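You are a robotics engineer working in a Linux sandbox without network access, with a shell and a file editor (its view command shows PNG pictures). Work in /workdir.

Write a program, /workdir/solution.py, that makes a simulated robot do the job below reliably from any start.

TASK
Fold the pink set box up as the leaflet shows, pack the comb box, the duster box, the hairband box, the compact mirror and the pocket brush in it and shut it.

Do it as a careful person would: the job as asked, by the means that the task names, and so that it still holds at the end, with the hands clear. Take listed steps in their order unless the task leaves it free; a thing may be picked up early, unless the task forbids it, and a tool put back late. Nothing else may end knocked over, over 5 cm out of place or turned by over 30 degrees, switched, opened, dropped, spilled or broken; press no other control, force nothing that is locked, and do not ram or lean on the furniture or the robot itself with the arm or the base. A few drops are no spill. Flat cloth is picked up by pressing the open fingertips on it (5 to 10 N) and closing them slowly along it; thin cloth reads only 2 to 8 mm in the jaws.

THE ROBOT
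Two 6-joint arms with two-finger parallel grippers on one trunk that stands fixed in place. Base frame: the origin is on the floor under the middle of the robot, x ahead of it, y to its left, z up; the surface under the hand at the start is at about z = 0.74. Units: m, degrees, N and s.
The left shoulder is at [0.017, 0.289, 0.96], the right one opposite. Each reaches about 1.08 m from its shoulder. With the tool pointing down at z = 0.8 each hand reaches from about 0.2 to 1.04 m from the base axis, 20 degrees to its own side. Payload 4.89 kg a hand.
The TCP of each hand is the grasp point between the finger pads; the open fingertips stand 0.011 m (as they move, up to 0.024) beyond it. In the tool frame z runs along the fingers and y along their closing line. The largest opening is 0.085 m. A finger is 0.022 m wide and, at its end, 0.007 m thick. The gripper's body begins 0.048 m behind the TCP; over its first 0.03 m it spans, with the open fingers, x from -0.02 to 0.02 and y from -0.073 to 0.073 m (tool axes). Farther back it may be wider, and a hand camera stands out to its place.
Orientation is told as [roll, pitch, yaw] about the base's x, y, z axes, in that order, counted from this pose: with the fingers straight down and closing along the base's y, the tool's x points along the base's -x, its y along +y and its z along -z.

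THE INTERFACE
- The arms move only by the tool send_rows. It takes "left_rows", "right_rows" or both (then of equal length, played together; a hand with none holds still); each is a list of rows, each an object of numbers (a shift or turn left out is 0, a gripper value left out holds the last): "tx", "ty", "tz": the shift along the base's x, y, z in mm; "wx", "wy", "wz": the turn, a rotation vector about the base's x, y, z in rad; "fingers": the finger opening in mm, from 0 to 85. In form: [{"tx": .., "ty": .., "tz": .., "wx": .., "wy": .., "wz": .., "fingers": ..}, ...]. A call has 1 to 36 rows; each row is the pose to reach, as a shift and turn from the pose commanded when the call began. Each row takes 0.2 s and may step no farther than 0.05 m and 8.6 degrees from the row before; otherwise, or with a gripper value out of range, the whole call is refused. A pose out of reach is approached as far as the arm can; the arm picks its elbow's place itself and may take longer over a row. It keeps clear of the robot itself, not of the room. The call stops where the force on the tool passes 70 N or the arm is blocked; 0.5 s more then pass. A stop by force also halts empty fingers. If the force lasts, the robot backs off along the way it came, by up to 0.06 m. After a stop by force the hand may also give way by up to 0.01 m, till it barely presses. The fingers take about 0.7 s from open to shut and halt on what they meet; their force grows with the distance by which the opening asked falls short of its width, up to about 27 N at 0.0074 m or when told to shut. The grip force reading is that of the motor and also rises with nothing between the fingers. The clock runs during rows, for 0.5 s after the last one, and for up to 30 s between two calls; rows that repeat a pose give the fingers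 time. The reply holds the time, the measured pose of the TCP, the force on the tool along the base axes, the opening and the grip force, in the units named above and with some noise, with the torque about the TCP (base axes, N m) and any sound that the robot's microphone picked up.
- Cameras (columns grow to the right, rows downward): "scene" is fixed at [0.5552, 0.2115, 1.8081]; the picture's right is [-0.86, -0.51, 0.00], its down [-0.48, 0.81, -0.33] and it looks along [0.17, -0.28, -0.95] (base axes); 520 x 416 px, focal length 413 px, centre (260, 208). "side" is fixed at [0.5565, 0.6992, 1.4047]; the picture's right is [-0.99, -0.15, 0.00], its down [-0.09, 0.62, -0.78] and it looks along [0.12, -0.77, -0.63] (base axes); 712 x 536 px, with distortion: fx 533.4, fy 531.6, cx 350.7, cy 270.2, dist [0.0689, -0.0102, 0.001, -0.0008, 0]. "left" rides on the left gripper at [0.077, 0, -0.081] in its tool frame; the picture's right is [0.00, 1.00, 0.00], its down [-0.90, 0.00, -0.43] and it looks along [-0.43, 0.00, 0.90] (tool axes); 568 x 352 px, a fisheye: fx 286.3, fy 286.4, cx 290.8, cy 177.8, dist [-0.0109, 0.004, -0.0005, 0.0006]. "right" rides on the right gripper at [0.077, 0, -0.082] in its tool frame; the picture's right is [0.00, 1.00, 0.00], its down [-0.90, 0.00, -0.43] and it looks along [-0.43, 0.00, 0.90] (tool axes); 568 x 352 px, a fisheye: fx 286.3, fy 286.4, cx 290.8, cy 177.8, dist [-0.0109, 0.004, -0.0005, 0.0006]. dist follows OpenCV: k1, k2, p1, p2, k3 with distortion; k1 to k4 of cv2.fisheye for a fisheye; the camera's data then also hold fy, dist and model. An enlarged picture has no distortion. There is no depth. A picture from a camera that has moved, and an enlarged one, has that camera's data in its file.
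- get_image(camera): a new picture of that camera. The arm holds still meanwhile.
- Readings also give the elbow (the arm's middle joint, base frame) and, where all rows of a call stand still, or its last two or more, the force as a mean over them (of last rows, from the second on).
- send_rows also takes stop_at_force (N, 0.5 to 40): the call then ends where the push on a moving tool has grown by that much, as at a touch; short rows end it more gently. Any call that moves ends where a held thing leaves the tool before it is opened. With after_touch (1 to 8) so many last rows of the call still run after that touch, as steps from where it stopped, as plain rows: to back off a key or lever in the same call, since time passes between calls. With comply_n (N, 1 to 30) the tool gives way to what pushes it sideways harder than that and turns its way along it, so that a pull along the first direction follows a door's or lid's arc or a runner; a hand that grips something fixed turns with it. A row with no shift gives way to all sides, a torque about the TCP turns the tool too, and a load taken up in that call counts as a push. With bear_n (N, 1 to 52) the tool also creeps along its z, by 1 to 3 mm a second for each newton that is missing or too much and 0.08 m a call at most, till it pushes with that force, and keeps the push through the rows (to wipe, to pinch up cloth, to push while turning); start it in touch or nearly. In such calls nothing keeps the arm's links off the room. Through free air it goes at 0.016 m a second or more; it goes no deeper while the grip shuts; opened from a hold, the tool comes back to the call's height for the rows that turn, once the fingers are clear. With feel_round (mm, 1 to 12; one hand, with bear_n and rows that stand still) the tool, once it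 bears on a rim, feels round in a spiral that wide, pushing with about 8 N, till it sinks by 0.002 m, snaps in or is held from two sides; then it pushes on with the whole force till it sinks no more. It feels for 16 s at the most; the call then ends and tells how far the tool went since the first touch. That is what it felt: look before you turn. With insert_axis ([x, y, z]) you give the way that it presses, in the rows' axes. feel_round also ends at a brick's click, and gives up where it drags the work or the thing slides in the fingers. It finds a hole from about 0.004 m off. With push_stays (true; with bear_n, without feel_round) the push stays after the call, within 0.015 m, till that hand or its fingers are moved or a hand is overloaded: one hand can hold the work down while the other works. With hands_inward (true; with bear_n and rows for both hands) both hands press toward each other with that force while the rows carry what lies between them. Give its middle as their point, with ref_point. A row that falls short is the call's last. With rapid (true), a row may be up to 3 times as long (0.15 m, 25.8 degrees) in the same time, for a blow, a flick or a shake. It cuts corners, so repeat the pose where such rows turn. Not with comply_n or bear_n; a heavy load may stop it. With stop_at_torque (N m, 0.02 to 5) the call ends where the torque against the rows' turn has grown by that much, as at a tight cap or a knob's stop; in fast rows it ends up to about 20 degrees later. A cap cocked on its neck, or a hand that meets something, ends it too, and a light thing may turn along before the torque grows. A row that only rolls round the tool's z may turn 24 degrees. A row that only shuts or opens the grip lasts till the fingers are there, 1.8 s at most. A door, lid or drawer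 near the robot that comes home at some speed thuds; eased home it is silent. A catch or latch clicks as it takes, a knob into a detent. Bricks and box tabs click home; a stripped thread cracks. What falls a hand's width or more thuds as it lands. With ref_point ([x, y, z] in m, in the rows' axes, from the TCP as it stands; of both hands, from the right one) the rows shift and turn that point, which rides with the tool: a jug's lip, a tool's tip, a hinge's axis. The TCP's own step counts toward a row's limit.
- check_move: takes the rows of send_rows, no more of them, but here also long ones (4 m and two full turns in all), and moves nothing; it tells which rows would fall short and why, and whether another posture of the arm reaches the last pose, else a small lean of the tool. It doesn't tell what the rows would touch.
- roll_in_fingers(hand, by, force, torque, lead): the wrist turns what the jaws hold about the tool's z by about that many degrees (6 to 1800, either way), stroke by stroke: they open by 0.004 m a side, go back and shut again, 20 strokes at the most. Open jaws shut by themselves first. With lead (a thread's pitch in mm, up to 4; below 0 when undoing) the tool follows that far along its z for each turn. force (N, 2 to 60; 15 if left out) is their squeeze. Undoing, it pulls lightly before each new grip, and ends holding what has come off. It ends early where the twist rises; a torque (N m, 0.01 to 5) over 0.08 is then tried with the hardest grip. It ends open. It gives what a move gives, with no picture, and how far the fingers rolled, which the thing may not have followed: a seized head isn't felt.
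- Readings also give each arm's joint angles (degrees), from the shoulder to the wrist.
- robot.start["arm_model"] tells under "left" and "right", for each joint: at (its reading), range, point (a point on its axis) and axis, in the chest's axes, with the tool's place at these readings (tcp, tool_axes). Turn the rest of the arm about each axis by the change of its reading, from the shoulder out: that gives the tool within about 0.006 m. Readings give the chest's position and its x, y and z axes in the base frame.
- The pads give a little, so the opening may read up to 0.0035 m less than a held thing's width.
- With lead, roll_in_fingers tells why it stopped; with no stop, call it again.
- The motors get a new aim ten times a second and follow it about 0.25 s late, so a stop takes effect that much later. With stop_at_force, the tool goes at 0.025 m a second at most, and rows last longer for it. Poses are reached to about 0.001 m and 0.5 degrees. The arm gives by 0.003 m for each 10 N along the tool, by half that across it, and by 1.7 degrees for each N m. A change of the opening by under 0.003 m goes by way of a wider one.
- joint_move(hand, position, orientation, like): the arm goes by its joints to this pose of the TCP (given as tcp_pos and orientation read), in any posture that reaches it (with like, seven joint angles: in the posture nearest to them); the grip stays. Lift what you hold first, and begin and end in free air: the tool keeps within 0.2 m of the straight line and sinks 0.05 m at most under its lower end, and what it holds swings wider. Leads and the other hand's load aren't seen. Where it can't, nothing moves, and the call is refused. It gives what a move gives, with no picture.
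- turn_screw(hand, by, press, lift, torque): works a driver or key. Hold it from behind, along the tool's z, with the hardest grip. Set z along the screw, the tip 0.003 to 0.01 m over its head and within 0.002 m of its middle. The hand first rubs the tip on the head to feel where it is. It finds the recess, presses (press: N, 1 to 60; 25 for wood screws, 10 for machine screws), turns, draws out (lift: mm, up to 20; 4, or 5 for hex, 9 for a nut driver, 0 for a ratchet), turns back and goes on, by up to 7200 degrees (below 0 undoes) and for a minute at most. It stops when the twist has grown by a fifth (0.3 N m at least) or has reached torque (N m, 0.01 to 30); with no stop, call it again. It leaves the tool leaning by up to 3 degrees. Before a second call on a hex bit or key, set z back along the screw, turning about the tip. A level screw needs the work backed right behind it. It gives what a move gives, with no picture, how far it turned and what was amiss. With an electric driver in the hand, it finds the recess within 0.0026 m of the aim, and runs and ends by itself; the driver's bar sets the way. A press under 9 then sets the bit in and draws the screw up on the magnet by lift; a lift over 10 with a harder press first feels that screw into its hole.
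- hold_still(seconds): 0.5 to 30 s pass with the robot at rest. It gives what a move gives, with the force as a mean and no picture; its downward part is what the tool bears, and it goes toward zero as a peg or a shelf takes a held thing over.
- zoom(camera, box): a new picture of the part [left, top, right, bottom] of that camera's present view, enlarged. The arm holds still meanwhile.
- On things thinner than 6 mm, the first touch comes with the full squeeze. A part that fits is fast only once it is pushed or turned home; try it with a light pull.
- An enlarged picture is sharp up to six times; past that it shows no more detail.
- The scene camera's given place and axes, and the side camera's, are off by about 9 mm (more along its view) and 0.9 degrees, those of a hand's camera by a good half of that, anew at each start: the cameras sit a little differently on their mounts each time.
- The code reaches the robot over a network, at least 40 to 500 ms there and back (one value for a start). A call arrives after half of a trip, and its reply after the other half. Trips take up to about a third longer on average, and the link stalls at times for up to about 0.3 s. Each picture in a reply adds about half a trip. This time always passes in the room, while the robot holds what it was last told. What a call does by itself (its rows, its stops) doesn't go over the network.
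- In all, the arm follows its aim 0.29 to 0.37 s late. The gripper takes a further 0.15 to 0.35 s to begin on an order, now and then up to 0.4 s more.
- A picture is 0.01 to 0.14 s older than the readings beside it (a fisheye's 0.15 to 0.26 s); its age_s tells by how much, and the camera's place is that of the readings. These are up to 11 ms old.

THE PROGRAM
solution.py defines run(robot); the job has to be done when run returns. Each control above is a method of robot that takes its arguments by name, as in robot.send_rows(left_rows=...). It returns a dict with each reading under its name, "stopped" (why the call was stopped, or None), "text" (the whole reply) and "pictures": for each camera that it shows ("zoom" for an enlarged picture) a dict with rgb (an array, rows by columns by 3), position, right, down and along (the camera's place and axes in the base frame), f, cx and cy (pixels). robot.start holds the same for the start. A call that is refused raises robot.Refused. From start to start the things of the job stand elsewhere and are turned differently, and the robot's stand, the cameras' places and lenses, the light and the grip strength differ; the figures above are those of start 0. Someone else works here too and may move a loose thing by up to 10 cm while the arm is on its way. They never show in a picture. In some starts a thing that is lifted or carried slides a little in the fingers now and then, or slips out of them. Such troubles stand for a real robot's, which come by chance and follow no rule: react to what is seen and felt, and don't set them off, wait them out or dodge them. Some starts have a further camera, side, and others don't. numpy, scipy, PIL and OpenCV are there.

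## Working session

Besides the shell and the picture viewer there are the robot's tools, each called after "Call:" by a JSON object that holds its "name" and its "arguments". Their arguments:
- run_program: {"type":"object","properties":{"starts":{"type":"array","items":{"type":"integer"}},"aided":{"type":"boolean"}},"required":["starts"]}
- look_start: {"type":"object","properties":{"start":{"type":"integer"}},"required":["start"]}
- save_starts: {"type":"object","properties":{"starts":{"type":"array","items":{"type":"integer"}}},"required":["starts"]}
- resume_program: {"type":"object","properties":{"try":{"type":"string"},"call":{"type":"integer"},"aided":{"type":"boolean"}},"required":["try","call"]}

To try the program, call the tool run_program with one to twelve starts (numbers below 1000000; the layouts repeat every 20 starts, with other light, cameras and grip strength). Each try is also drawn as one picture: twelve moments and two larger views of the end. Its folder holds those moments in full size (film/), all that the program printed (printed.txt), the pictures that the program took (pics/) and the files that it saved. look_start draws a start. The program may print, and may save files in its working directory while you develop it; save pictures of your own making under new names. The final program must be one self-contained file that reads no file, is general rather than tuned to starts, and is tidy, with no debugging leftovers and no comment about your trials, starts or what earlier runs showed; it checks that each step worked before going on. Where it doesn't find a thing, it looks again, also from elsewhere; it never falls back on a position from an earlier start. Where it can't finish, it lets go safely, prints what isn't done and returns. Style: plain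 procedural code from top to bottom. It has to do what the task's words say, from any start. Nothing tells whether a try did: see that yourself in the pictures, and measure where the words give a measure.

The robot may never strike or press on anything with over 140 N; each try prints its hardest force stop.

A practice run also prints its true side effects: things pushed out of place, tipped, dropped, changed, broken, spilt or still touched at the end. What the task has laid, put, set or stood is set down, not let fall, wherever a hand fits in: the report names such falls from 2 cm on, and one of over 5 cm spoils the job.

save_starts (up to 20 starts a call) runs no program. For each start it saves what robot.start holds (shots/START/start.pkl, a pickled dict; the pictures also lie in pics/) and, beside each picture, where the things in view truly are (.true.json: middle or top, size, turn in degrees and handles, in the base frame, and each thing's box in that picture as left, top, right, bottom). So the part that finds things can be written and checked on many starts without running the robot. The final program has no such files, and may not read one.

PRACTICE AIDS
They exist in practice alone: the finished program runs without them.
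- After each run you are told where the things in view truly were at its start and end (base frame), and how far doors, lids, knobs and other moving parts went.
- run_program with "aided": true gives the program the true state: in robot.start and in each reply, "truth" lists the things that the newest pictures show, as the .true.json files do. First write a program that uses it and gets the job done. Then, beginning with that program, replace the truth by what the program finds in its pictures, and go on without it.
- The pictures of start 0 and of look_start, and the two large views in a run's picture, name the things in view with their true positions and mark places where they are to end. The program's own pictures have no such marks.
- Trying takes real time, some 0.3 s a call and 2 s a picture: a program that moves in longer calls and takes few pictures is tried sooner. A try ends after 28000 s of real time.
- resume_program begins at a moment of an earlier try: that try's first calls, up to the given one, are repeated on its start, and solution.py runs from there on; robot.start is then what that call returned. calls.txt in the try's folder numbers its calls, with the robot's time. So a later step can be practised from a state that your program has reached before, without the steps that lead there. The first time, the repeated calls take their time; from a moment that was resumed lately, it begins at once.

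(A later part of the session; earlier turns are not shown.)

```bash
cd /workdir; cat src/d_survey.py src/z_run.py src/y_start.py; cat dev/wrap2.py; cat dev/mk2.sh; cat dev/ed.py
```

```text
# ---------------------------------------------------------------- finding things

def locate_box(picture, *loose):
    """Find the box near where it was last seen, with the angles of the loose panels. Gives whether it is there."""
    before = dict(EST)
    for spread, reaches in ((5, (12, 8, 5, 3, 3)), (20, (40, 30, 20, 12, 8, 5, 3, 3))):
        if fit('box', [picture], {'box': (spread, spread, spread / 4), **{name: (8,) for name in loose}}, reaches) > 0.5:
            return True
        EST.update(before)
    return False


def see_folds(picture, choices):
    """Take that choice of crease angles which agrees best with the picture."""
    def misses(angles):
        set_folds(angles)
        return mismatch(picture)

    set_folds(min(choices, key=misses))


def seen_angle(picture, name, angles):
    see_folds(picture, [{name: angle} for angle in angles])
    return EST[name][0]


def revise_folds(picture):
    """Correct the angle of each panel that plainly stands otherwise than believed."""
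    for name in 2 * list(PANELS)[1:]:
        believed, misses = EST[name][0], mismatch(picture)
        seen_angle(picture, name, range(0, 101, 10))
        if mismatch(picture) > misses - 200:
            set_folds({name: believed})


def locate_item(name, picture):
    """Find an item where it was last seen or farther off. Gives how well it fits the picture."""
    before = EST[name]
    fit(name, [picture], {name: (8, 8, 10)}, (10, 7, 5, 3, 3))
    support = overlap(picture, name)
    if support < 0.8:
        EST[name] = before
        support = search(name, picture, before, 180)
    return support


def look_for(thing, scene):
    """Find a thing anywhere: in the scene picture, else with the hands' cameras. Gives that picture."""
    before = EST[thing]
    if search(thing, scene, (700, 0), 720) > 0.5:
        return scene
    for x, y in [EST['box'][:2]] * (thing != 'box') + [(560, 280), (560, -280), (720, 470), (720, -470), (500, 60)]:
        hand = 'left' if y > 0 else 'right'
        view = base_pose(np.array([x, y, STATE['table'] + 300]), opening=85)
        move({hand: travel(hand, view, 300) + [view] * 2})
        picture = take(hand)
        park(hand)
        if search(thing, picture, (700, 0), 720) > 0.5:
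            return picture
    EST[thing] = before
    raise Failed(f'the {thing} is nowhere to be seen')


def find_items(scene):
    for name in ITEMS:
        if name not in STATE['packed']:
            look_for(name, scene)
            STATE['found'].add(name)


def map_table(scene):
    """Make the maps of the distance to the table's edge and to the leaflet."""
    pixels = project(scene, plan_grid(MAP_MIDDLE, MAP_HALF, MAP_CELL, 0))
    green = binary_opening(sample(colour_mask(scene, 'table'), pixels) > 0.5, iterations=2)
    labels = label(green)[0]
    table = filled_hull(green & (np.bincount(labels.ravel())[labels] * MAP_CELL ** 2 > 20000))
    STATE['edge'] = MAP_CELL * (distance_transform_edt(table) - distance_transform_edt(~table))
    pale = binary_closing(sample(colour_mask(scene, 'leaflet'), pixels) > 0.5, iterations=2)
    pale &= (STATE['edge'] > 15) & (sample(silhouette(scene, 'box'), pixels) < 0.1)
    labels = label(binary_opening(binary_fill_holes(pale), iterations=2))[0]
    if labels.any():
        sheet = labels == np.bincount(labels.ravel())[1:].argmax() + 1
        sheet = filled_hull(sheet | np.roll(sheet, 150 // MAP_CELL, axis=1))
        STATE['leaflet'] = MAP_CELL * distance_transform_edt(~sheet)


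def note_white(picture):
    """The card's pink tells how warm this camera shows plain white."""
    _, magenta, warm = tints(picture)
    card = (cv2.erode(silhouette(picture, 'box'), np.ones((9, 9))) > 0) & (magenta > 0.07)
    if card.any():
        STATE['neutral'][picture['camera']] = np.median(warm[card]) - 0.23


def measure_table():
    heights = []
    for hand, y, camera in ((STATE['front'], -60, FRONT), (STATE['back'], 70, BACK)):
        move({hand: travel(hand, pose((0, y, 25), camera=camera))})
        if feel_down(hand, pose((0, y, -25), camera=camera)):
            heights.append(measured(hand)[0][2] - tip_length(0) - 1.7)
        move({hand: travel(hand, pose((0, 3 * y, 170), camera=camera))})
    if not heights:
        raise Failed('the fingers do not meet the card')
    STATE['table'] = min(heights)


def calibrate():
    """See the flat blank from several sides: that gives its place and the cameras' mounting errors."""
    front, back = STATE['front'], STATE['back']
    pictures = []
    for x, y_front, y_back, across, lengthwise in ((-20, -110, 290, -1, -1), (-50, -60, 230, -1, 0), (0, -90, 240, 0, 1)):
        views = {front: pose((x, y_front, 170), camera=(across, -lengthwise, 0), opening=85),
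                 back: pose((x, y_back, 170), camera=(across, lengthwise, 0), opening=85)}
        move({hand: travel(hand, view) + [view] * 2 for hand, view in views.items()})
        pictures += [take(front), take(back)]
    mount = (4, 4, 6, 0.4, 0.4, 0.4)
    support = fit('box', pictures, {'box': (25, 25, 2), 'left': mount, 'right': mount}, (30, 24, 18, 12, 8, 5, 3, 3))
    if support < 0.6:
        EST.update({hand: np.zeros(6) for hand in HANDS})
        raise Failed('the views of the blank do not agree')
    for picture in pictures[-2:]:
        note_white(picture)


def survey():
    STATE['found'].clear()
    set_folds({name: 0 for name in PANELS})
    park(*HANDS)
    note_white(look_for('box', take('scene')))
    EST['box'][2] = wrap(EST['box'][2])
    STATE['mirror'] = np.sign(EST['box'][2])
    STATE['back'], STATE['front'] = HANDS if STATE['mirror'] > 0 else HANDS[::-1]
    measure_table()
    calibrate()
    park(*HANDS)
    scene = take_scene()
    fit('box', [scene], {'scene': (9, 9, 15, 1, 1, 1)}, (36, 28, 20, 12, 8, 5, 3, 3))
    map_table(scene)
    find_items(scene)



def withdraw():
    """Put down what is held, draw the fingers back the way that they point and take the hands aside."""
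    if STATE['carrying']:
        put_back()
    let_go(*HANDS)
    move({hand: [shifted(STATE[hand], -50 * STATE[hand][1][:, 2])] for hand in HANDS})
    park(*HANDS)


def find_all_anew():
    scene = take_scene()
    if not locate_box(scene):
        look_for('box', scene)
        EST['box'][2] = wrap(EST['box'][2])
    revise_folds(scene)
    locate_box(scene)
    find_items(scene)


def attempt(words, step, *arguments):
    """Do a step. If it fails, withdraw, find everything anew and do it again. Gives whether it was done."""
    for tries in range(4):
        try:
            if tries:
                withdraw()
                find_all_anew()
            step(*arguments)
            return True
        except (Failed, STATE['robot'].Refused) as trouble:
            print(f'Trying to {words}: {trouble}')
    return False


def run(robot):
    start(robot)
    steps = [('find the things', survey),
             ('make room', make_room),
             ('fold the first side wall', fold_wall, True),
             ('slide the blank to its working place', drag_box),
             ('fold the second side wall', fold_wall, False),
             *((f'fold the {side} front ear', fold_front_ear, side) for side in ('near', 'far')),
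             ('fold and latch the front wall', fold_front_wall),
             *((f'fold the {side} back ear', fold_back_ear, side) for side in ('near', 'far')),
             *((f'fold the {side} wing', fold_wing, side) for side in ('far', 'near')),
             ('fold the flap', fold_flap),
             *((f'pack the {name}', pack, name) for name in ITEMS),
             ('raise the lid', raise_lid),
             ('shut the lid', shut_lid)]
    while steps and attempt(*steps[0]):
        steps.pop(0)
    if not steps:
        print('The box is folded, packed and shut.')
        return
    print('Not done: ' + ', '.join(step[0] for step in steps))
    try:
        withdraw()
    except (Failed, robot.Refused) as trouble:
        print(f'The hands could not be taken aside: {trouble}')


# ---------------------------------------------------------------- the job

def start(robot):
    STATE.clear()
    STATE.update(robot=robot, reply=robot.start, table=740.0, mirror=1, carrying=None, holds={}, found=set(), packed=[],
                 latched=False, neutral={camera: 0.07 for camera in HANDS + ('scene',)})
    STATE.update({hand: measured(hand) + (min(85, width(hand)),) for hand in HANDS})
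    EST.update({camera: np.zeros(6) for camera in STATE['neutral']})
    EST.update({thing: np.zeros(3) for thing in ('box', *ITEMS)})
    EST['lift'] = np.zeros(1)
    set_folds({name: 0 for name in PANELS})

# ---- dev wrapper: records replies, logs against the truth; replays the first calls of an earlier try when resuming
import pickle as _pk, time as _time, traceback as _tb
_LOG = open('log.txt', 'w'); _T = {}; _N = [0]; _t0 = _time.time(); _fresh = [set()]
def _log(*a): _LOG.write(' '.join(map(str, a)) + '\n'); _LOG.flush()
_print = print
def print(*a): _log('PRINT', *a); _print(*a)
def _true_box(T):
    P = {'right side': (106.1, 0), 'left side': (-106.1, 0), 'front wall': (0, -84.6), 'back wall': (0, 84.6)}
    P2 = {'lid': (0, 136.7), 'lid flap': (0, 298.6), 'left lid wing': (-102.5, 218.1), 'right lid wing': (102.5, 218.1), 'wall top': (0, -136.8), 'inner wall': (0, -141.3)}
    T = {n[13:]: t for n, t in T.items() if n.startswith('pink set box')}
    if '' not in T: return None
    A = [(0, 0)]; B = [T['']['centre'][:2]]
    for n, t in T.items():
        if n in P: A.append(P[n]); B.append(t['pivot'][:2])
        elif n in P2 and t['pivot'][2] < 0.7425: A.append(P2[n]); B.append(t['pivot'][:2])
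    A = np.array(A, float); B = np.array(B) * 1000; a0 = np.radians(T['']['yaw']); a = A - A.mean(0); b = B - B.mean(0); w = 3600.
    yaw = np.arctan2((a[:, 0] * b[:, 1] - a[:, 1] * b[:, 0]).sum() + w * np.sin(a0), (a * b).sum() + w * np.cos(a0))
    R = np.array([[np.cos(yaw), -np.sin(yaw)], [np.sin(yaw), np.cos(yaw)]]); c = B.mean(0) - R @ A.mean(0)
    return np.array([c[0], c[1], wrap(np.degrees(yaw) + 90)])
def _short(n):
    n = n[13:]; m = STATE.get('mirror', 1)
    n = n.replace('right', 'far' if m > 0 else 'near').replace('left', 'near' if m > 0 else 'far'); w = n.split()
    return {'inner wall': 'iw', 'wall top': 'wt', 'front wall': 'fw', 'back wall': 'bw', 'lid': 'lid', 'lid flap': 'flap'}.get(n) or (w[0][0].upper() + ('s' if 'side' in n else 'w' if 'wing' in n else w[1][0] + 'e'))
_ang = {}
def _truth(r):
    if 'truth' not in r or not r['truth']: return ''
    T = {t['name']: t for t in r['truth']}; _T.clear(); _T.update(T); ch = []
    for n, t in T.items():
        if 'now' in t:
            k = _short(n)
            if abs(t['now'] - _ang.get(k, 0)) > 1.4: _ang[k] = t['now']; ch.append(f"{k}={t['now']:.0f}")
    return ' '.join(ch)
def _err(thing):
    if thing == 'box':
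        t = _true_box(_T)
        if t is None: return ''
        e = EST['box'] - t; w = frame()[1].T @ [e[0], e[1], 0]
        return f"err=({w[0]:.1f},{w[1]:.1f},{wrap(e[2]):.2f})"
    if thing not in _T: return ''
    t = _T[thing]; w = frame(thing)[1].T @ (np.append(EST[thing][:2], 0) - 1000 * np.append(t['centre'][:2], 0))
    return f"err=({w[0]:.1f},{w[1]:.1f},{wrap(2 * (EST[thing][2] - t['yaw'])) / 2 * (thing != 'compact mirror'):.1f})" + (f" TILT={t['tilt']}" if t['tilt'] > 3 else '')
class _Rec:
    def __init__(s, robot):
        s.robot = robot; s.Refused = robot.Refused; s.past = []; s.i = 0; s.start = robot.start
        if RESUME:
            with open(f'/workdir/runs/{RESUME[0]}/rec.pkl', 'rb') as f:
                s.start = _pk.load(f)
                while len(s.past) < RESUME[1]: s.past.append(_pk.load(f))
        s.f = open('rec.pkl', 'wb'); _pk.dump(dict(s.start), s.f); _truth(s.start)
    def __getattr__(s, name):
        def call(**kw):
            if s.i < len(s.past):
                n, r = s.past[s.i]
                assert n == name, (s.i, n, name)
            else:
                try: r = dict(getattr(s.robot, name)(**kw))
                except s.Refused as e: r = str(e)
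            s.i += 1; _N[0] = s.i
            if name in ('get_image', 'zoom') and not isinstance(r, str):
                r['_est'] = {k: v.copy() for k, v in EST.items()}
                r['_state'] = {k: STATE[k] for k in ('mirror', 'neutral', 'table', 'carrying')}
            _pk.dump((name, r), s.f); s.f.flush()
            if isinstance(r, str): _log(f'[{s.i}] REFUSED', r); raise s.Refused(r)
            who = [f.name for f in _tb.extract_stack()[:-1] if f.name not in ('move', 'take', 'wait', 'inner', '<listcomp>', 'feel_down')][-1]
            if name in ('get_image', 'zoom'): _log(f"[{s.i}] {who} pic {kw['camera']}", _truth(r))
            else:
                extra = [l[:90] for l in r['text'].split('\n') if not l.startswith(('stops so far', 'time_s', 'left_', 'right_', 'chest', 'truth', 'left joints', 'right joints'))]
                fs = ''
                for h in HANDS:
                    f = frame()[1].T @ np.array(r.get(h + '_mean force', r[h + '_ft_force'])); tag = 'F' if h == STATE.get('front') else 'B'
                    if abs(f).max() > 2.5: fs += f" {tag}({f[0]:.0f},{f[1]:.0f},{f[2]:.0f})"
                    if h + '_rows' in kw and r[h + '_width'] > 0.001 and r[h + '_gripper_force'] > 5: fs += f" w={r[h + '_width'] * 1000:.1f}"
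                _log(f"[{s.i}] {who} t={r['time_s']}{fs}", *extra, _truth(r))
            return r
        return call
def _hook(name, after):
    if name not in globals(): return
    f = globals()[name]
    def inner(*a, **k):
        out = f(*a, **k); after(out, *a); return out
    globals()[name] = inner
_sup = [0]
_hook('fit', lambda out, *a: _sup.__setitem__(0, out))
_hook('locate_box', lambda out, pic, *loose: _log(f"   > box {out} sup={_sup[0]:.2f} {EST['box'].round(0)} {_err('box')}", *(f"{n}={EST[n][0]:.0f}" for n in loose)))
_hook('locate_item', lambda out, thing, *a: _log(f"   > {thing} sup={float(out or 0):.2f} {EST[thing].round(0)} {_err(thing)}"))
_hook('search', lambda out, thing, *a: _log(f"   > search {thing} sup={out:.2f} {EST[thing].round(0)} {_err(thing)}"))
_hook('calibrate', lambda out, *a: _log(f"   > calibrated {_err('box')}", *(EST[c].round(1) for c in ('left', 'right', 'scene')), {k: round(float(v), 2) for k, v in STATE['neutral'].items()}))
_hook('measure_table', lambda out, *a: _log("   > table", STATE['table'], np.round(STATE.get('touched', 0), 1)))
_hook('see_folds', lambda out, pic, ch, *a: pic['camera'] == 'scene' or _log('   > seen', *(f'{n}={EST[n][0]:.0f}' for n in ch[0])))
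_hook('slide_in_fingers', lambda out, name, *a: _log("   > slide", np.round(out, 1), _err(name)))
_hook('choose_place', lambda out, *a: _log("   > place", EST['box'].round(0), '->', np.round(out)))
_hook('lid_gap', lambda out, *a: _log("   > lid gap", np.round(out, 1)))
_inner_run = run
def run(robot):
    try: _inner_run(_Rec(robot))
    except Exception: _log(_tb.format_exc()); _print('CRASH')
    _log('END real', round(_time.time() - _t0))
_hook('revise_folds', lambda out, *a: _log("   > revised", {n: round(EST[n][0]) for n in PANELS}))
#!/bin/bash
# mk2.sh main [try call]
cd /workdir
if [ -n "$2" ]; then R="('$2', $3)"; else R=None; fi
(cat src/[a-w]_*.py src/y_start.py src/$1.py; echo "RESUME = $R"; cat dev/wrap2.py) > solution.py; python3 -m py_compile solution.py; python3 -m pyflakes solution.py 2>/dev/null
def sub(p,old,new):
    p='/workdir/'+p; s=open(p).read(); assert s.count(old)==1,(p,old,s.count(old)); open(p,'w').write(s.replace(old,new))
def cut(p,a,b,new):
    p='/workdir/'+p; s=open(p).read(); i=s.index(a); j=s.index(b,i) if b else len(s); open(p,'w').write(s[:i]+new+s[j:])
```

```bash
cd /workdir; cat src/e_items.py src/f_room.py; echo ------; diff bak/src_0850/g_fold.py src/g_fold.py; ls bak bak/src_0850
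```

```text
# ---------------------------------------------------------------- handling the items

# Item: where along it the fingers take it, how high their tips are then, its place in the box,
# and whether it lies along the front wall there.
PACKING = {
    'comb box': (0, 4, (-31, 57), True),
    'duster box': (0, 11, (-42, -46), True),
    'hairband box': (0, 6, (46, -41), False),
    'compact mirror': (0, 4, (48, 24), False),
    'pocket brush': (18, 4, (-38, 4), True),
}
CARRY_HEIGHT = 72


def plan_grip(name):
    """The hand for an item, the end of the item that its camera is to face, and the way the fingers point."""
    point = to_base((PACKING[name][0], 0, 0), name)
    hand = min(HANDS, key=lambda hand: reach(hand, point))
    outward = unit(np.append(point[:2] - ARM_BASE[hand], 0))
    if name == 'compact mirror':
        EST[name][2] = heading(outward)
    axis = frame(name)[1][:, 0]
    end = min((1, -1), key=lambda end: abs(wrist_turn(hand, point, end * axis))
              + 3 * max(0, 20 - clearance('leaflet', point + 100 * end * axis)))
    lean = np.clip((reach(hand, point) - 900) / 266, 0, 0.6)
    return hand, end, outward * lean - UP * np.sqrt(1 - lean ** 2)


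def grip_pose(name, grip, lift, opening, place=None):
    """The fingers astride the item, lift above the pose in which they take it from the table."""
    _, end, along = grip
    offset, tips = PACKING[name][:2]
    breadth = ITEMS[name][0][1]
    camera = end * frame(name, place)[1][:, 0]
    axes = base_pose(np.zeros(3), along, camera)[1]
    tips = max(tips, 1 + np.abs(axes[2, :2]) @ (11, breadth / 2 + 7))
    return base_pose(to_base((offset, 0, tips + lift), name, place), along, camera, opening, breadth)


def close_in(name):
    """Bring the open fingers just over the item, following it if it has been moved. Gives the grip."""
    _, breadth, tall = ITEMS[name][0]
    for _ in range(8):
        grip = plan_grip(name)
        hand = grip[0]
        park(other(hand))
        way = travel(hand, grip_pose(name, grip, 100, breadth + 24))
        for lift, tolerance in ((100, 25), (tall + 10, 4)):
            expected = EST[name].copy()
            move({hand: way + [grip_pose(name, grip, lift, breadth + 24)] * 3})
            if locate_item(name, take(hand)) < 0.4:
                raise Failed(f'the {name} is not where it was')
            if name == 'compact mirror':
                EST[name][2] = expected[2]
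            if np.linalg.norm(EST[name][:2] - expected[:2]) > tolerance or abs(wrap(EST[name][2] - expected[2])) > tolerance:
                break
            way = []
        else:
            return grip
    raise Failed(f'the {name} does not lie still')


def pick_up(name):
    """Take the item between the fingers. Gives the grip."""
    _, breadth, tall = ITEMS[name][0]
    grip = close_in(name)
    hand = grip[0]
    move({hand: [grip_pose(name, grip, tall + 5, breadth + 24)]})
    if feel_down(hand, grip_pose(name, grip, 0, breadth + 24)):
        if tip_height(STATE[hand]) > tall / 2 + 4:
            raise Failed(f'the fingers meet something above the {name}')
        move({hand: [raised(STATE[hand], tip_height(STATE[hand]) + 4)]})
    move({hand: [opened(hand, breadth - 14)] * 2})
    if not breadth - 9 < width(hand) < breadth + 6:
        raise Failed(f'the {name} is not between the fingers')
    STATE['carrying'] = hand, STATE[hand]
    return grip


def let_go(*hands):
    STATE['carrying'] = None
    move({hand: [opened(hand, min(85, width(hand) + 8))] * 2 for hand in hands})


def put_back():
    """Set a held item down where it was taken from."""
    hand, taken = STATE['carrying']
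    if width(hand) > taken[2] + 3:
        move({hand: travel(hand, raised(taken, 40), CARRY_HEIGHT + 15)}, step=30)
        feel_down(hand, shifted(taken, -4 * UP), 3)


def carry(name, grip, place):
    """Bring the held item over the place."""
    hand, breadth = grip[0], ITEMS[name][0][1]
    above = grip_pose(name, grip, CARRY_HEIGHT, breadth - 14, place)
    move({hand: travel(hand, above, tip_height(above)) + [above] * 2}, step=30)
    if width(hand) < breadth - 11:
        raise Failed('it slipped out of the fingers')


def slide_in_fingers(name, picture, place):
    """How far the held item, which should hang over the place, has slid along the fingers' pads."""
    item = colour_mask(picture, name)
    votes = 1.0 * item - ((colour_mask(picture, 'box') | colour_mask(picture, 'table')) & ~item)
    EST['lift'] = np.array([float(CARRY_HEIGHT)])

    def agreement(slide):
        EST[name] = place + slide
        return votes[silhouette(picture, name) > 0].sum()

    slide = max(np.outer(np.arange(-24, 25), frame(name, place)[1][:, 0]), key=agreement)
    EST.update({name: place + slide, 'lift': np.zeros(1)})
    return slide


def set_down(name, grip, place):
    """Lower the held item till it stands and let go. Gives a picture of it."""
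    hand, breadth = grip[0], ITEMS[name][0][1]
    move({hand: [grip_pose(name, grip, CARRY_HEIGHT, breadth - 14, place)] * 2})
    floor = grip_pose(name, grip, -4, breadth - 14, place)
    feel_down(hand, floor, 3)
    if tip_height(STATE[hand]) > tip_height(floor) + 16:
        raise Failed(f'the {name} comes down on something')
    let_go(hand)
    EST[name] = np.array(place)
    move({hand: [raised(STATE[hand], 60)] + [raised(STATE[hand], 100)] * 3}, step=25)
    return take(hand)


def lies_in_box(name):
    return np.abs(to_work(np.vstack(faces(name)))[:, :2] / (108, 85)).max() < 1


def pack(name):
    _, _, spot, lengthwise = PACKING[name]
    if np.linalg.norm(EST[name][:2] - to_base((*spot, 0))[:2]) > 12 or not lies_in_box(name):
        grip = pick_up(name)
        hand, end, _ = grip
        camera = NEAR if lengthwise else own_side(hand)

        def slot():
            return np.append(to_base((*spot, 0))[:2], heading(end * frame()[1] @ camera))

        carry(name, grip, slot())
        picture = take(hand)
        slide = slide_in_fingers(name, picture, slot())
        if not locate_box(picture):
            raise Failed('the box is not where it was')
        if locate_item(name, set_down(name, grip, slot() - slide)) < 0.5 or not lies_in_box(name):
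            raise Failed(f'the {name} is not seen in the box')
    STATE['packed'].append(name)

# ---------------------------------------------------------------- making room

# Half-widths and Y ranges of the oblongs that the card and the fingers sweep.
WORK_AREA = ((118, -207, 356), (172, -155, 305), (200, -85, -35), (190, 235, 285), (25, -235, 385))
# Outermost points that each hand works at, that face the leaflet, and that need the table under them.
REACHED = {'front': ((176, -60), (202, -122), (0, 200), (0, -215), (50, 40)),
           'back': ((202, 122), (165, 260), (0, 366), (50, -40))}
FAR_SIDE = ((118, -207), (150, -140), (190, -60), (150, 140), (180, 260), (110, 356))
ON_TABLE = ((-100, -85), (-100, 85), (-60, 290), (0, -215), (0, 366))


def choose_first_wall():
    """The side wall and the hand that can work where the blank lies now.

    A finger cannot get at an edge of the card that lies just along the table's edge.
    """
    def amiss(choice):
        side, hand = choice
        rim, finger = (to_base((x * SIDES[side], 60 * own_side(hand)[1], 0)) for x in (158, 182))
        return np.clip([20 - abs(clearance('edge', rim)), reach(hand, finger) - 905, 25 - clearance('leaflet', finger)],
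                       0, None).sum()

    return min(((side, STATE[role]) for side in ('near', 'far') for role in ('front', 'back')), key=amiss)


def choose_place(first_side):
    """The nearest place for the box where the hands can work all round it."""
    now, square = EST['box'], 90 * STATE['mirror']
    near_rims = [(-148, 260)] + [(-158, -60)] * (first_side == 'far')
    shifts = plan_grid((0, 0), 300, 5, 0).reshape(-1, 1, 3) * [1, 1, 0]
    best, best_place = np.inf, now
    for angle in np.append(square + np.arange(-12, 13, 3), np.clip(now[2], square - 15, square + 15)):
        def spots(points, share=1):
            place = (now[0], now[1], now[2] + share * (angle - now[2]))
            return to_base([(x, y, 0) for x, y in points], 'box', place) + share * shifts

        amiss = [reach(STATE[role], spots(points)) - 885 for role, points in REACHED.items()]
        amiss += [30 - clearance('leaflet', spots(FAR_SIDE)), 10 - clearance('edge', spots(ON_TABLE)),
                  np.minimum(20, clearance('leaflet', spots(FAR_SIDE, 0))) - clearance('leaflet', spots(FAR_SIDE, 0.4)),
                  22 - np.abs(clearance('edge', spots(near_rims)))]
        finger = spots([(-165, 260)])[:, 0]
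        cramped = (420 - reach(STATE['back'], finger)).clip(0) * (clearance('edge', finger) > -15)
        effort = np.linalg.norm(shifts[:, 0], axis=1) + 2 * abs(angle - now[2])
        cost = effort + 50 * (effort > 0) + 3 * cramped + 10 * np.hstack(amiss).clip(0).sum(axis=1)
        if cost.min() < best:
            best, best_place = cost.min(), np.append(now[:2] + shifts[cost.argmin(), 0, :2], angle)
    return best_place


def in_work_area(points, goal, margin):
    """Which base-frame points the work would meet, with the box anywhere on its way to the goal."""
    met = np.zeros(len(points), bool)
    for place in np.linspace(EST['box'], goal, 8):
        x, y, _ = to_work(points, place).T
        for half, low, high in WORK_AREA:
            met |= (np.abs(x) < half + margin) & (y > low - margin) & (y < high + margin)
    return met


def free_spot(name, hand, goal):
    """The nearest place for an item that is within easy reach and out of the way."""
    spots = plan_grid(EST[name], 600, 10, 0).reshape(-1, 3)
    free = (clearance('edge', spots) > 70) & (clearance('leaflet', spots) > 130) & ~in_work_area(spots, goal, 65)
    free &= (reach(hand, spots) > 380) & (reach(hand, spots) < 820)
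    for item in ITEMS.keys() - {name}:
        free &= np.linalg.norm(spots[:, :2] - EST[item][:2], axis=1) > 115
    if not free.any():
        raise Failed(f'there is no free spot for the {name}')
    spots = spots[free, :2]
    return np.append(spots[np.linalg.norm(spots - EST[name][:2], axis=1).argmin()], EST[name][2])


def put_aside(name, goal):
    grip = pick_up(name)
    place = free_spot(name, grip[0], goal)
    carry(name, grip, place)
    if locate_item(name, set_down(name, grip, place)) < 0.5:
        raise Failed(f'the {name} is not where it was put')


def make_room():
    """Choose the working place. Move the items that lie on the blank, in the way or barely within reach."""
    STATE['first wall'] = choose_first_wall()
    goal = STATE['goal'] = choose_place(STATE['first wall'][0])
    for name in ITEMS:
        too_far = min(reach(hand, EST[name]) for hand in HANDS) > 895
        if too_far or in_work_area(np.vstack(faces(name)), goal, 0).any():
            put_aside(name, goal)
    park(*HANDS)

------
61c61
<     Fingertips that are pushed over the table straight away from the shoulder may dig in, so they come at a slant.
---
>     The fingertips bear only lightly on the table, for they dig in when they are pushed over it under a load.
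63,66c63
<     caught = at(0, length - 4, -3)
<     inward, away = caught[0] - at(0, length + 6, -3)[0], unit(caught[0][:2] - ARM_BASE[hand])
<     aside = min((k * np.cross(UP, inward) for k in (0, -1, 1)), key=lambda aside: max(0.6, unit(inward + aside)[:2] @ away))
<     way = [shifted(at(0, length + 6, lift), -aside) for lift in (40, 8, 1, 1, -2.5)]
---
>     way = [at(0, length + 6, lift) for lift in (40, 8, 2, 0, 0)]
68c65,66
<     move({hand: [caught] * 3}, step=2.5)
---
>     move({hand: way[-1:] * 3 + [at(0, length - 4)] * 3}, step=2.5, bear_n=1.2)
>     STATE[hand] = shifted(STATE[hand], UP * (measured(hand)[0] - STATE[hand][0] - 0.4))
bak:
src_0700
src_0850

bak/src_0850:
a_model.py
b_vision.py
c_motion.py
d_survey.py
e_items.py
f_room.py
g_fold.py
h_close.py
x_catch.py
x_slide.py
x_survey.py
y_start.py
z_run.py
```

```bash
cd /workdir; diff bak/src_0850/h_close.py src/h_close.py; diff bak/src_0850/d_survey.py src/d_survey.py; cat src/b_vision.py
```

```text
22,23c22,24
< def on_front_wall(height):
<     return pose((0, -85, height), (0, sind(30), -cosd(30)), FRONT)
---
> def astride_near_wall(opening, away=0):
>     along = np.array([0, sind(30), -cosd(30)])
>     return pose((-106, -12, 38) - away * along, along, FRONT, opening, 0)
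27c28
<     """The front hand keeps the box in its place by the top of the front wall."""
---
>     """The front hand keeps the box from tipping up: it holds it by the near wall."""
32,34c33,38
<     move({front: travel(front, on_front_wall(60)) + [on_front_wall(z) for z in (53, 49, 49, 49)]})
<     if force(front)[2] < 3:
<         raise Failed('the fingers do not bear on the front wall')
---
>     move({front: travel(front, astride_near_wall(40, 60)) + [astride_near_wall(40, 30)] * 2})
>     if feel_down(front, astride_near_wall(40)):
>         raise Failed('the fingers do not get astride the near wall')
>     move({front: [opened(front, 0)] * 2})
>     if not 0.8 < width(front) < 4:
>         raise Failed('the near wall is not between the fingers')
55,57c59,61
<     set_folds({'lid': 4})
<     if seen_angle(take(back), 'back wall', range(0, 41, 2)) < 12:
<         raise Failed('the lid did not stay up')
---
>     see_folds(take(back), [{'back wall': wall, 'lid': lid} for a in range(0, 41, 3) for wall, lid in ((a, 0), (0, a))])
>     if EST['back wall'][0] < 12:
>         raise Failed('the back wall did not stay up')
73c77,79
<     move({front: [on_front_wall(60), in_front((0, -140, 80)), in_front((0, -140, 125))]})
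---
>     del STATE['holds'][front]
>     move({front: [opened(front, 20)] * 2})
>     move({front: [astride_near_wall(20, 50), in_front((-40, -140, 100)), in_front((0, -140, 125))]})
14,17c14,17
< def seen_angle(picture, name, angles):
<     """Of these angles, the one at which the panel agrees best with the picture."""
<     def misses(angle):
<         set_folds({name: angle})
---
> def see_folds(picture, choices):
>     """Take that choice of crease angles which agrees best with the picture."""
>     def misses(angles):
>         set_folds(angles)
20c20,24
<     set_folds({name: min(angles, key=misses)})
---
>     set_folds(min(choices, key=misses))
> 
> 
> def seen_angle(picture, name, angles):
>     see_folds(picture, [{name: angle} for angle in angles])
45a50
>     before = EST[thing]
55a61
>     EST[thing] = before

# ---------------------------------------------------------------- pictures

def project(picture, points):
    """Pixels of base-frame points, allowing for the camera's mounting error."""
    error = EST[picture['camera']]
    axes = np.column_stack([picture['right'], picture['down'], picture['along']])
    origin = 1000 * np.asarray(picture['position']) + axes @ error[:3]
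    seen = (points - origin) @ (axes @ cv2.Rodrigues(np.radians(error[3:]))[0])
    if picture.get('model') == 'fisheye':
        radius = np.hypot(seen[..., 0], seen[..., 1]) + 1e-9
        angle = np.arctan2(radius, seen[..., 2])
        scale = angle * np.polyval(list(picture['dist'])[::-1] + [1], angle ** 2) / radius
    else:
        scale = 1 / seen[..., 2]
    return seen[..., :2] * scale[..., None] * [picture['f'], picture.get('fy', picture['f'])] + [
        picture['cx'] - 0.5, picture['cy'] - 0.5]


def sample(image, pixels):
    return cv2.remap(image.astype(np.float32), pixels.astype(np.float32), None, cv2.INTER_LINEAR)


def tints(picture):
    """Brightness, magenta against green, and red against blue, of each pixel."""
    if 'tints' not in picture:
        smooth = cv2.GaussianBlur(picture['rgb'].astype(np.float32), (0, 0), 0.8)
        red, green, blue = np.moveaxis(np.log(smooth + 4), 2, 0)
        picture['tints'] = smooth.max(axis=2), (red + blue) / 2 - green, red - blue
    return picture['tints']


def filled_hull(mask):
    image = np.zeros(mask.shape, np.uint8)
    if mask.any():
        cv2.fillConvexPoly(image, cv2.convexHull(cv2.findNonZero(mask.astype(np.uint8))), 1)
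    return image > 0


def grown(mask, size):
    return cv2.dilate(mask.astype(np.uint8), np.ones((2 * size + 1, 2 * size + 1))) > 0


def colour_mask(picture, thing):
    """The pixels whose colour the thing may have. Glare turns an item white; the card's cut edges are thin and white."""
    neutral = STATE['neutral'][picture['camera']]
    if (thing, neutral) in picture:
        return picture[thing, neutral]
    bright, magenta, warm = tints(picture)
    teal = (bright > 70) & (magenta < -0.15) & (warm < neutral - 0.45)
    green = (magenta < -0.1) & (bright > 22) & (bright < 150) & ~teal
    pink = (magenta > 0.07) & (warm > neutral + 0.08) & (bright > 70)
    pink |= (magenta > 0.13) & (warm > neutral + 0.15) & (bright > 40) | (magenta > 0.02) & (bright > 245)
    light = bright > (min(170, 1.7 * np.median(bright[green])) if green.any() else 120)
    not_blue, not_yellow = warm > min(neutral, 0) - 0.15, warm < max(neutral, 0) + 0.13
    white = light & (np.abs(magenta) < 0.06) & not_blue & not_yellow
    thin = cv2.morphologyEx(picture['rgb'][..., 1], cv2.MORPH_TOPHAT, np.ones((11, 11))) > 35
    mask = {
        'table': green,
        'box': pink | thin & grown(pink, 6) & (magenta > -0.06),
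        'leaflet': light & (np.abs(magenta) < 0.08),
        'comb box': white,
        'duster box': light & (magenta < 0.04) & not_blue & ((magenta > -0.18) | (warm > neutral + 0.2)),
        'hairband box': white | (np.abs(magenta + 0.03) < 0.1) & (bright > 45) & (warm < neutral - 0.35 + 0.25 * light),
        'compact mirror': (bright > 70) & (magenta > 0.09) & (warm < neutral),
        'pocket brush': teal,
    }[thing]
    if thing == 'pocket brush':
        labels, count = label(grown(teal, 40 if picture['camera'] in HANDS else 14))
        for group in range(1, count + 1):
            mask = mask | grown(filled_hull(teal & (labels == group)), 2) & ~green & ~(pink & light)
    if thing in ITEMS:
        mask = ~grown(~grown(mask, 1), 1)
        gaps = label(~mask)[0]
        mask |= np.bincount(gaps.ravel())[gaps] < 5000
    picture[thing, neutral] = mask
    return mask


def silhouette(picture, thing):
    image = np.zeros(picture['rgb'].shape[:2], np.uint8)
    for face in faces(thing):
        cv2.fillPoly(image, [np.round(16 * project(picture, face)).astype(np.int32)], 1, shift=4)
    return image


def find_edges(picture, thing, reach):
    """Match the thing's expected outline to the picture.

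    Gives the matched points' indices, their outward normals, the pixels where the edge
    really is, and how many points were looked for, leaving out those that something hides.
    """
    rings = [project(picture, face) for face in faces(thing)]
    pixels = np.vstack(rings)
    normals = np.vstack([np.roll(ring, -1, axis=0) - ring for ring in rings])[:, ::-1] * [1, -1]
    normals /= np.linalg.norm(normals, axis=1, keepdims=True) + 1e-9
    covered = sample(silhouette(picture, thing), pixels[:, None] + normals[:, None] * np.array([[-3], [3]])) > 0.3
    normals[covered[:, 1]] *= -1
    in_view = ((pixels > 6) & (pixels < np.array(picture['rgb'].shape[1::-1]) - 7)).all(axis=1)
    index = np.flatnonzero((covered[:, 0] != covered[:, 1]) & in_view)
    if not len(index):
        return index, normals[index], pixels[index], 0
    steps = np.arange(-reach - 3, reach + 3.1, 0.5)
    probes = pixels[index, None] + normals[index, None] * steps[:, None]
    mask = colour_mask(picture, thing)
    inside = sample(mask, probes)
    level = sample(picture['rgb'][..., 0] / 255 if thing == 'box' else cv2.blur(mask * 1.0, (3, 3)), probes)
    drop = (level[:, 4:-8] - level[:, 8:-4]) * (inside[:, :-12] > 0.5) * (inside[:, 12:] < 0.5)
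    steps = steps[6:-6]
    best = np.argmax(drop * (1 - 0.5 * np.abs(steps) / reach), axis=1)
    weight = np.clip(drop, 0, 1) ** 2 * (np.abs(steps - steps[best, None]) <= 1.5)
    offset = (weight @ steps) / (weight.sum(axis=1) + 1e-9)
    found = drop[np.arange(len(best)), best] > 0.08
    edge = pixels[index] + normals[index] * offset[:, None]
    plain = sample(mask | colour_mask(picture, 'table'), probes[:, 2 * reach:2 * reach + 7:3]).min(axis=1) > 0.5
    return index[found], normals[index][found], edge[found], (found | plain).sum()


def fit(thing, pictures, free, reaches=(12, 8, 5, 3, 3)):
    """Adjust the free estimates (name: how far off each number may be) till the outline fits.

    Gives the share of the outline in view that the pictures bear out.
    """
    slots = [(name, i) for name, spread in free.items() for i in range(len(spread))]
    spread = np.concatenate(list(free.values())).astype(float)
    EST.update({name: EST[name].copy() for name in free})
    moved, support = np.zeros(len(slots)), 0
    for reach in reaches:
        matches = [find_edges(picture, thing, reach) for picture in pictures]

        def misfit():
            points = np.vstack(faces(thing))
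            return np.concatenate([((project(picture, points[index]) - edge) * normals).sum(axis=1)
                                   for picture, (index, normals, edge, _) in zip(pictures, matches)])

        errors = misfit()
        slopes = np.zeros((len(errors), len(slots)))
        for k, (name, i) in enumerate(slots):
            EST[name][i] += 0.01
            slopes[:, k] = (misfit() - errors) / 0.01
            EST[name][i] -= 0.01
        step = np.zeros(len(slots))
        for scale in (reach / 2, reach / 3, reach / 4, reach / 5):
            weighted = slopes.T / (1 + ((errors + slopes @ step) / scale) ** 2) ** 2 / (1 + reach / 3)
            step = -np.linalg.solve(weighted @ slopes + np.diag(spread ** -2), weighted @ errors + moved / spread ** 2)
        for (name, i), change in zip(slots, step):
            EST[name][i] += change
        moved += step
        support = (np.abs(errors + slopes @ step) < 1.5).sum() / max(20, sum(match[3] for match in matches))
    return support


def mismatch(picture):
    """How many pixels show card where none is expected, or the table where card is expected."""
    drawn = silhouette(picture, 'box') > 0
    return (colour_mask(picture, 'box') & ~drawn).sum() + (colour_mask(picture, 'table') & drawn).sum()


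def plan_grid(middle, half, spacing, height):
    """Base-frame points of a square, level grid."""
    ticks = np.arange(-half, half + 1, spacing)
    x, y = np.meshgrid(middle[0] + ticks, middle[1] + ticks)
    return np.dstack([x, y, np.full(x.shape, STATE['table'] + height)])


def middle_and_axis(points):
    spread = np.cov(points[:, :2].T)
    return points[:, :2].mean(axis=0), heading([spread[0, 0] - spread[1, 1], 2 * spread[0, 1]]) / 2


def may_lie_at(thing, point):
    """A thing lies on the table and not on the leaflet's face, and an item not where another one is."""
    others = [np.linalg.norm(EST[item][:2] - point) for item in STATE['found'] - {thing} if thing in ITEMS]
    return clearance('edge', point) > 0 and clearance('leaflet', point) > 0 and min(others, default=99) > 20


def overlap(picture, name):
    """How well an item's expected outline covers the patch of its colour there, from 0 to 1."""
    drawn, labels = silhouette(picture, name) > 0, label(colour_mask(picture, name))[0]
    patch = labels == np.bincount(labels[drawn], minlength=2)[1:].argmax() + 1
    return (drawn & patch).sum() / max(1, (drawn | patch).sum())


def search(thing, picture, middle, half):
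    """Look for the thing anywhere within half of middle. Gives the support for the best place found."""
    if thing == 'box':
        spacing, height, area, reaches = 4, 0, 110000, (30, 24, 18, 12, 8, 5, 3, 3)
    else:
        length, breadth, tall = ITEMS[thing][0]
        spacing, height, area, reaches = 1.5, tall / 2, length * breadth, (10, 7, 5, 3, 3)
    grid = plan_grid(middle, half, spacing, height)
    pixels = project(picture, grid)
    labels = label(sample(colour_mask(picture, thing), pixels) > 0.5)[0]
    sizes = np.bincount(labels.ravel()) * spacing ** 2 / area
    best, best_place = 0, EST[thing]
    for blob in np.flatnonzero((sizes[1:] > 0.15) & (sizes[1:] < 2.5)) + 1:
        centre, axis = middle_and_axis(grid[labels == blob])
        if not may_lie_at(thing, centre):
            continue
        around = plan_grid(centre, 100 * spacing, 2 * spacing, height)
        for angle in (axis, axis + 180, best_place[2]):
            EST[thing] = np.array([centre[0], centre[1], angle])
            for _ in range(2):
                drawn = around[sample(silhouette(picture, thing), project(picture, around)) > 0.5]
                if len(drawn):
                    EST[thing][:2] += centre - drawn[:, :2].mean(axis=0)
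            support = fit(thing, [picture], {thing: (50, 50, 30)}, reaches)
            if thing != 'box':
                support = overlap(picture, thing)
            if support > best:
                best, best_place = support, EST[thing]
    EST[thing] = best_place
    return best
```

```bash
cd /workdir; ls runs | tail -15; for s in 45 58 49; do echo == $s; grep -n -B12 -m1 PRINT runs/042_start$s/log.txt | cut -c1-170; done
```

```text
041_start21
041_start22
041_start39
042_start21
042_start22
042_start39
042_start40
042_start44
042_start45
042_start49
042_start52
042_start53
042_start55
042_start56
042_start58
== 45
51-   > box True sup=0.99 [ 707. -225.  113.] err=(-0.4,0.1,0.16)
52-[39] hold t=84.4 B(-3,4,16) 
53-[40] catch_edge t=88.9 B(-3,4,17) 
54-[41] catch_edge t=91.6 B(-2,4,17) F(-7,-1,2) 
55-[42] overfold t=95.4 B(0,2,16) Ns=10
56-[43] overfold t=102.1 B(-0,1,16) 
57-[44] overfold t=103.9 B(1,1,17) 
58-[45] look t=108.0 B(-0,1,16) 
59-[46] look pic right 
60-   > box True sup=0.65 [ 709. -224.  114.] err=(0.1,0.4,0.06)
61-   > seen near wall=15
62-   > box True sup=0.99 [ 710. -224.  114.] err=(0.1,0.4,0.05) near wall=10 near front ear=-2 near back ear=-5
63:PRINT Trying to fold the first side wall: the near wall stands at only 10 degrees
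== 58
51-   > box True sup=0.98 [ 688.  -39. -119.] err=(0.3,1.3,-0.01)
52-[39] hold t=78.7 B(-3,0,14) 
53-[40] catch_edge t=83.0 B(-3,1,15) 
54-[41] catch_edge t=85.6 B(-2,0,15) 
55-[42] overfold t=89.3 B(1,1,15) Ns=7
56-[43] overfold t=95.9 B(1,1,14) 
57-[44] overfold t=97.4 B(1,1,14) 
58-[45] look t=101.4 B(1,1,14) 
59-[46] look pic left 
60-   > box True sup=0.62 [ 690.  -41. -120.] err=(0.5,1.1,0.11)
61-   > seen near wall=10
62-   > box True sup=0.98 [ 690.  -41. -120.] err=(0.5,1.2,0.15) near wall=8 near front ear=-1 near back ear=1
63:PRINT Trying to fold the first side wall: the near wall stands at only 8 degrees
== 49
134-[104] look pic left 
135-   > box True sup=0.96 [ 687.  111. -102.] err=(-0.6,-1.4,-0.15) far wall=87
136-   > seen far front ear=90
137-[105] catch_edge t=247.8 B(-1,-1,16) 
138-[106] catch_edge t=250.4 F(0,-6,1) B(-2,-1,16) 
139-[107] roll_front_wall t=254.4 B(-1,1,17) fw=2 iw=42
140-[108] roll_front_wall t=255.8 B(-1,1,16) 
141-[109] roll_front_wall t=257.0 B(-1,0,15) 
142-[110] roll_front_wall t=258.2 B(-1,3,16) 
143-[111] roll_front_wall t=259.6 B(-1,1,16) 
144-[112] roll_front_wall t=260.8 B(-1,2,16) 
145-[113] roll_front_wall t=262.0 B(-1,0,16) 
146:PRINT Trying to fold and latch the front wall: the inner wall is not behind the fingers
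```

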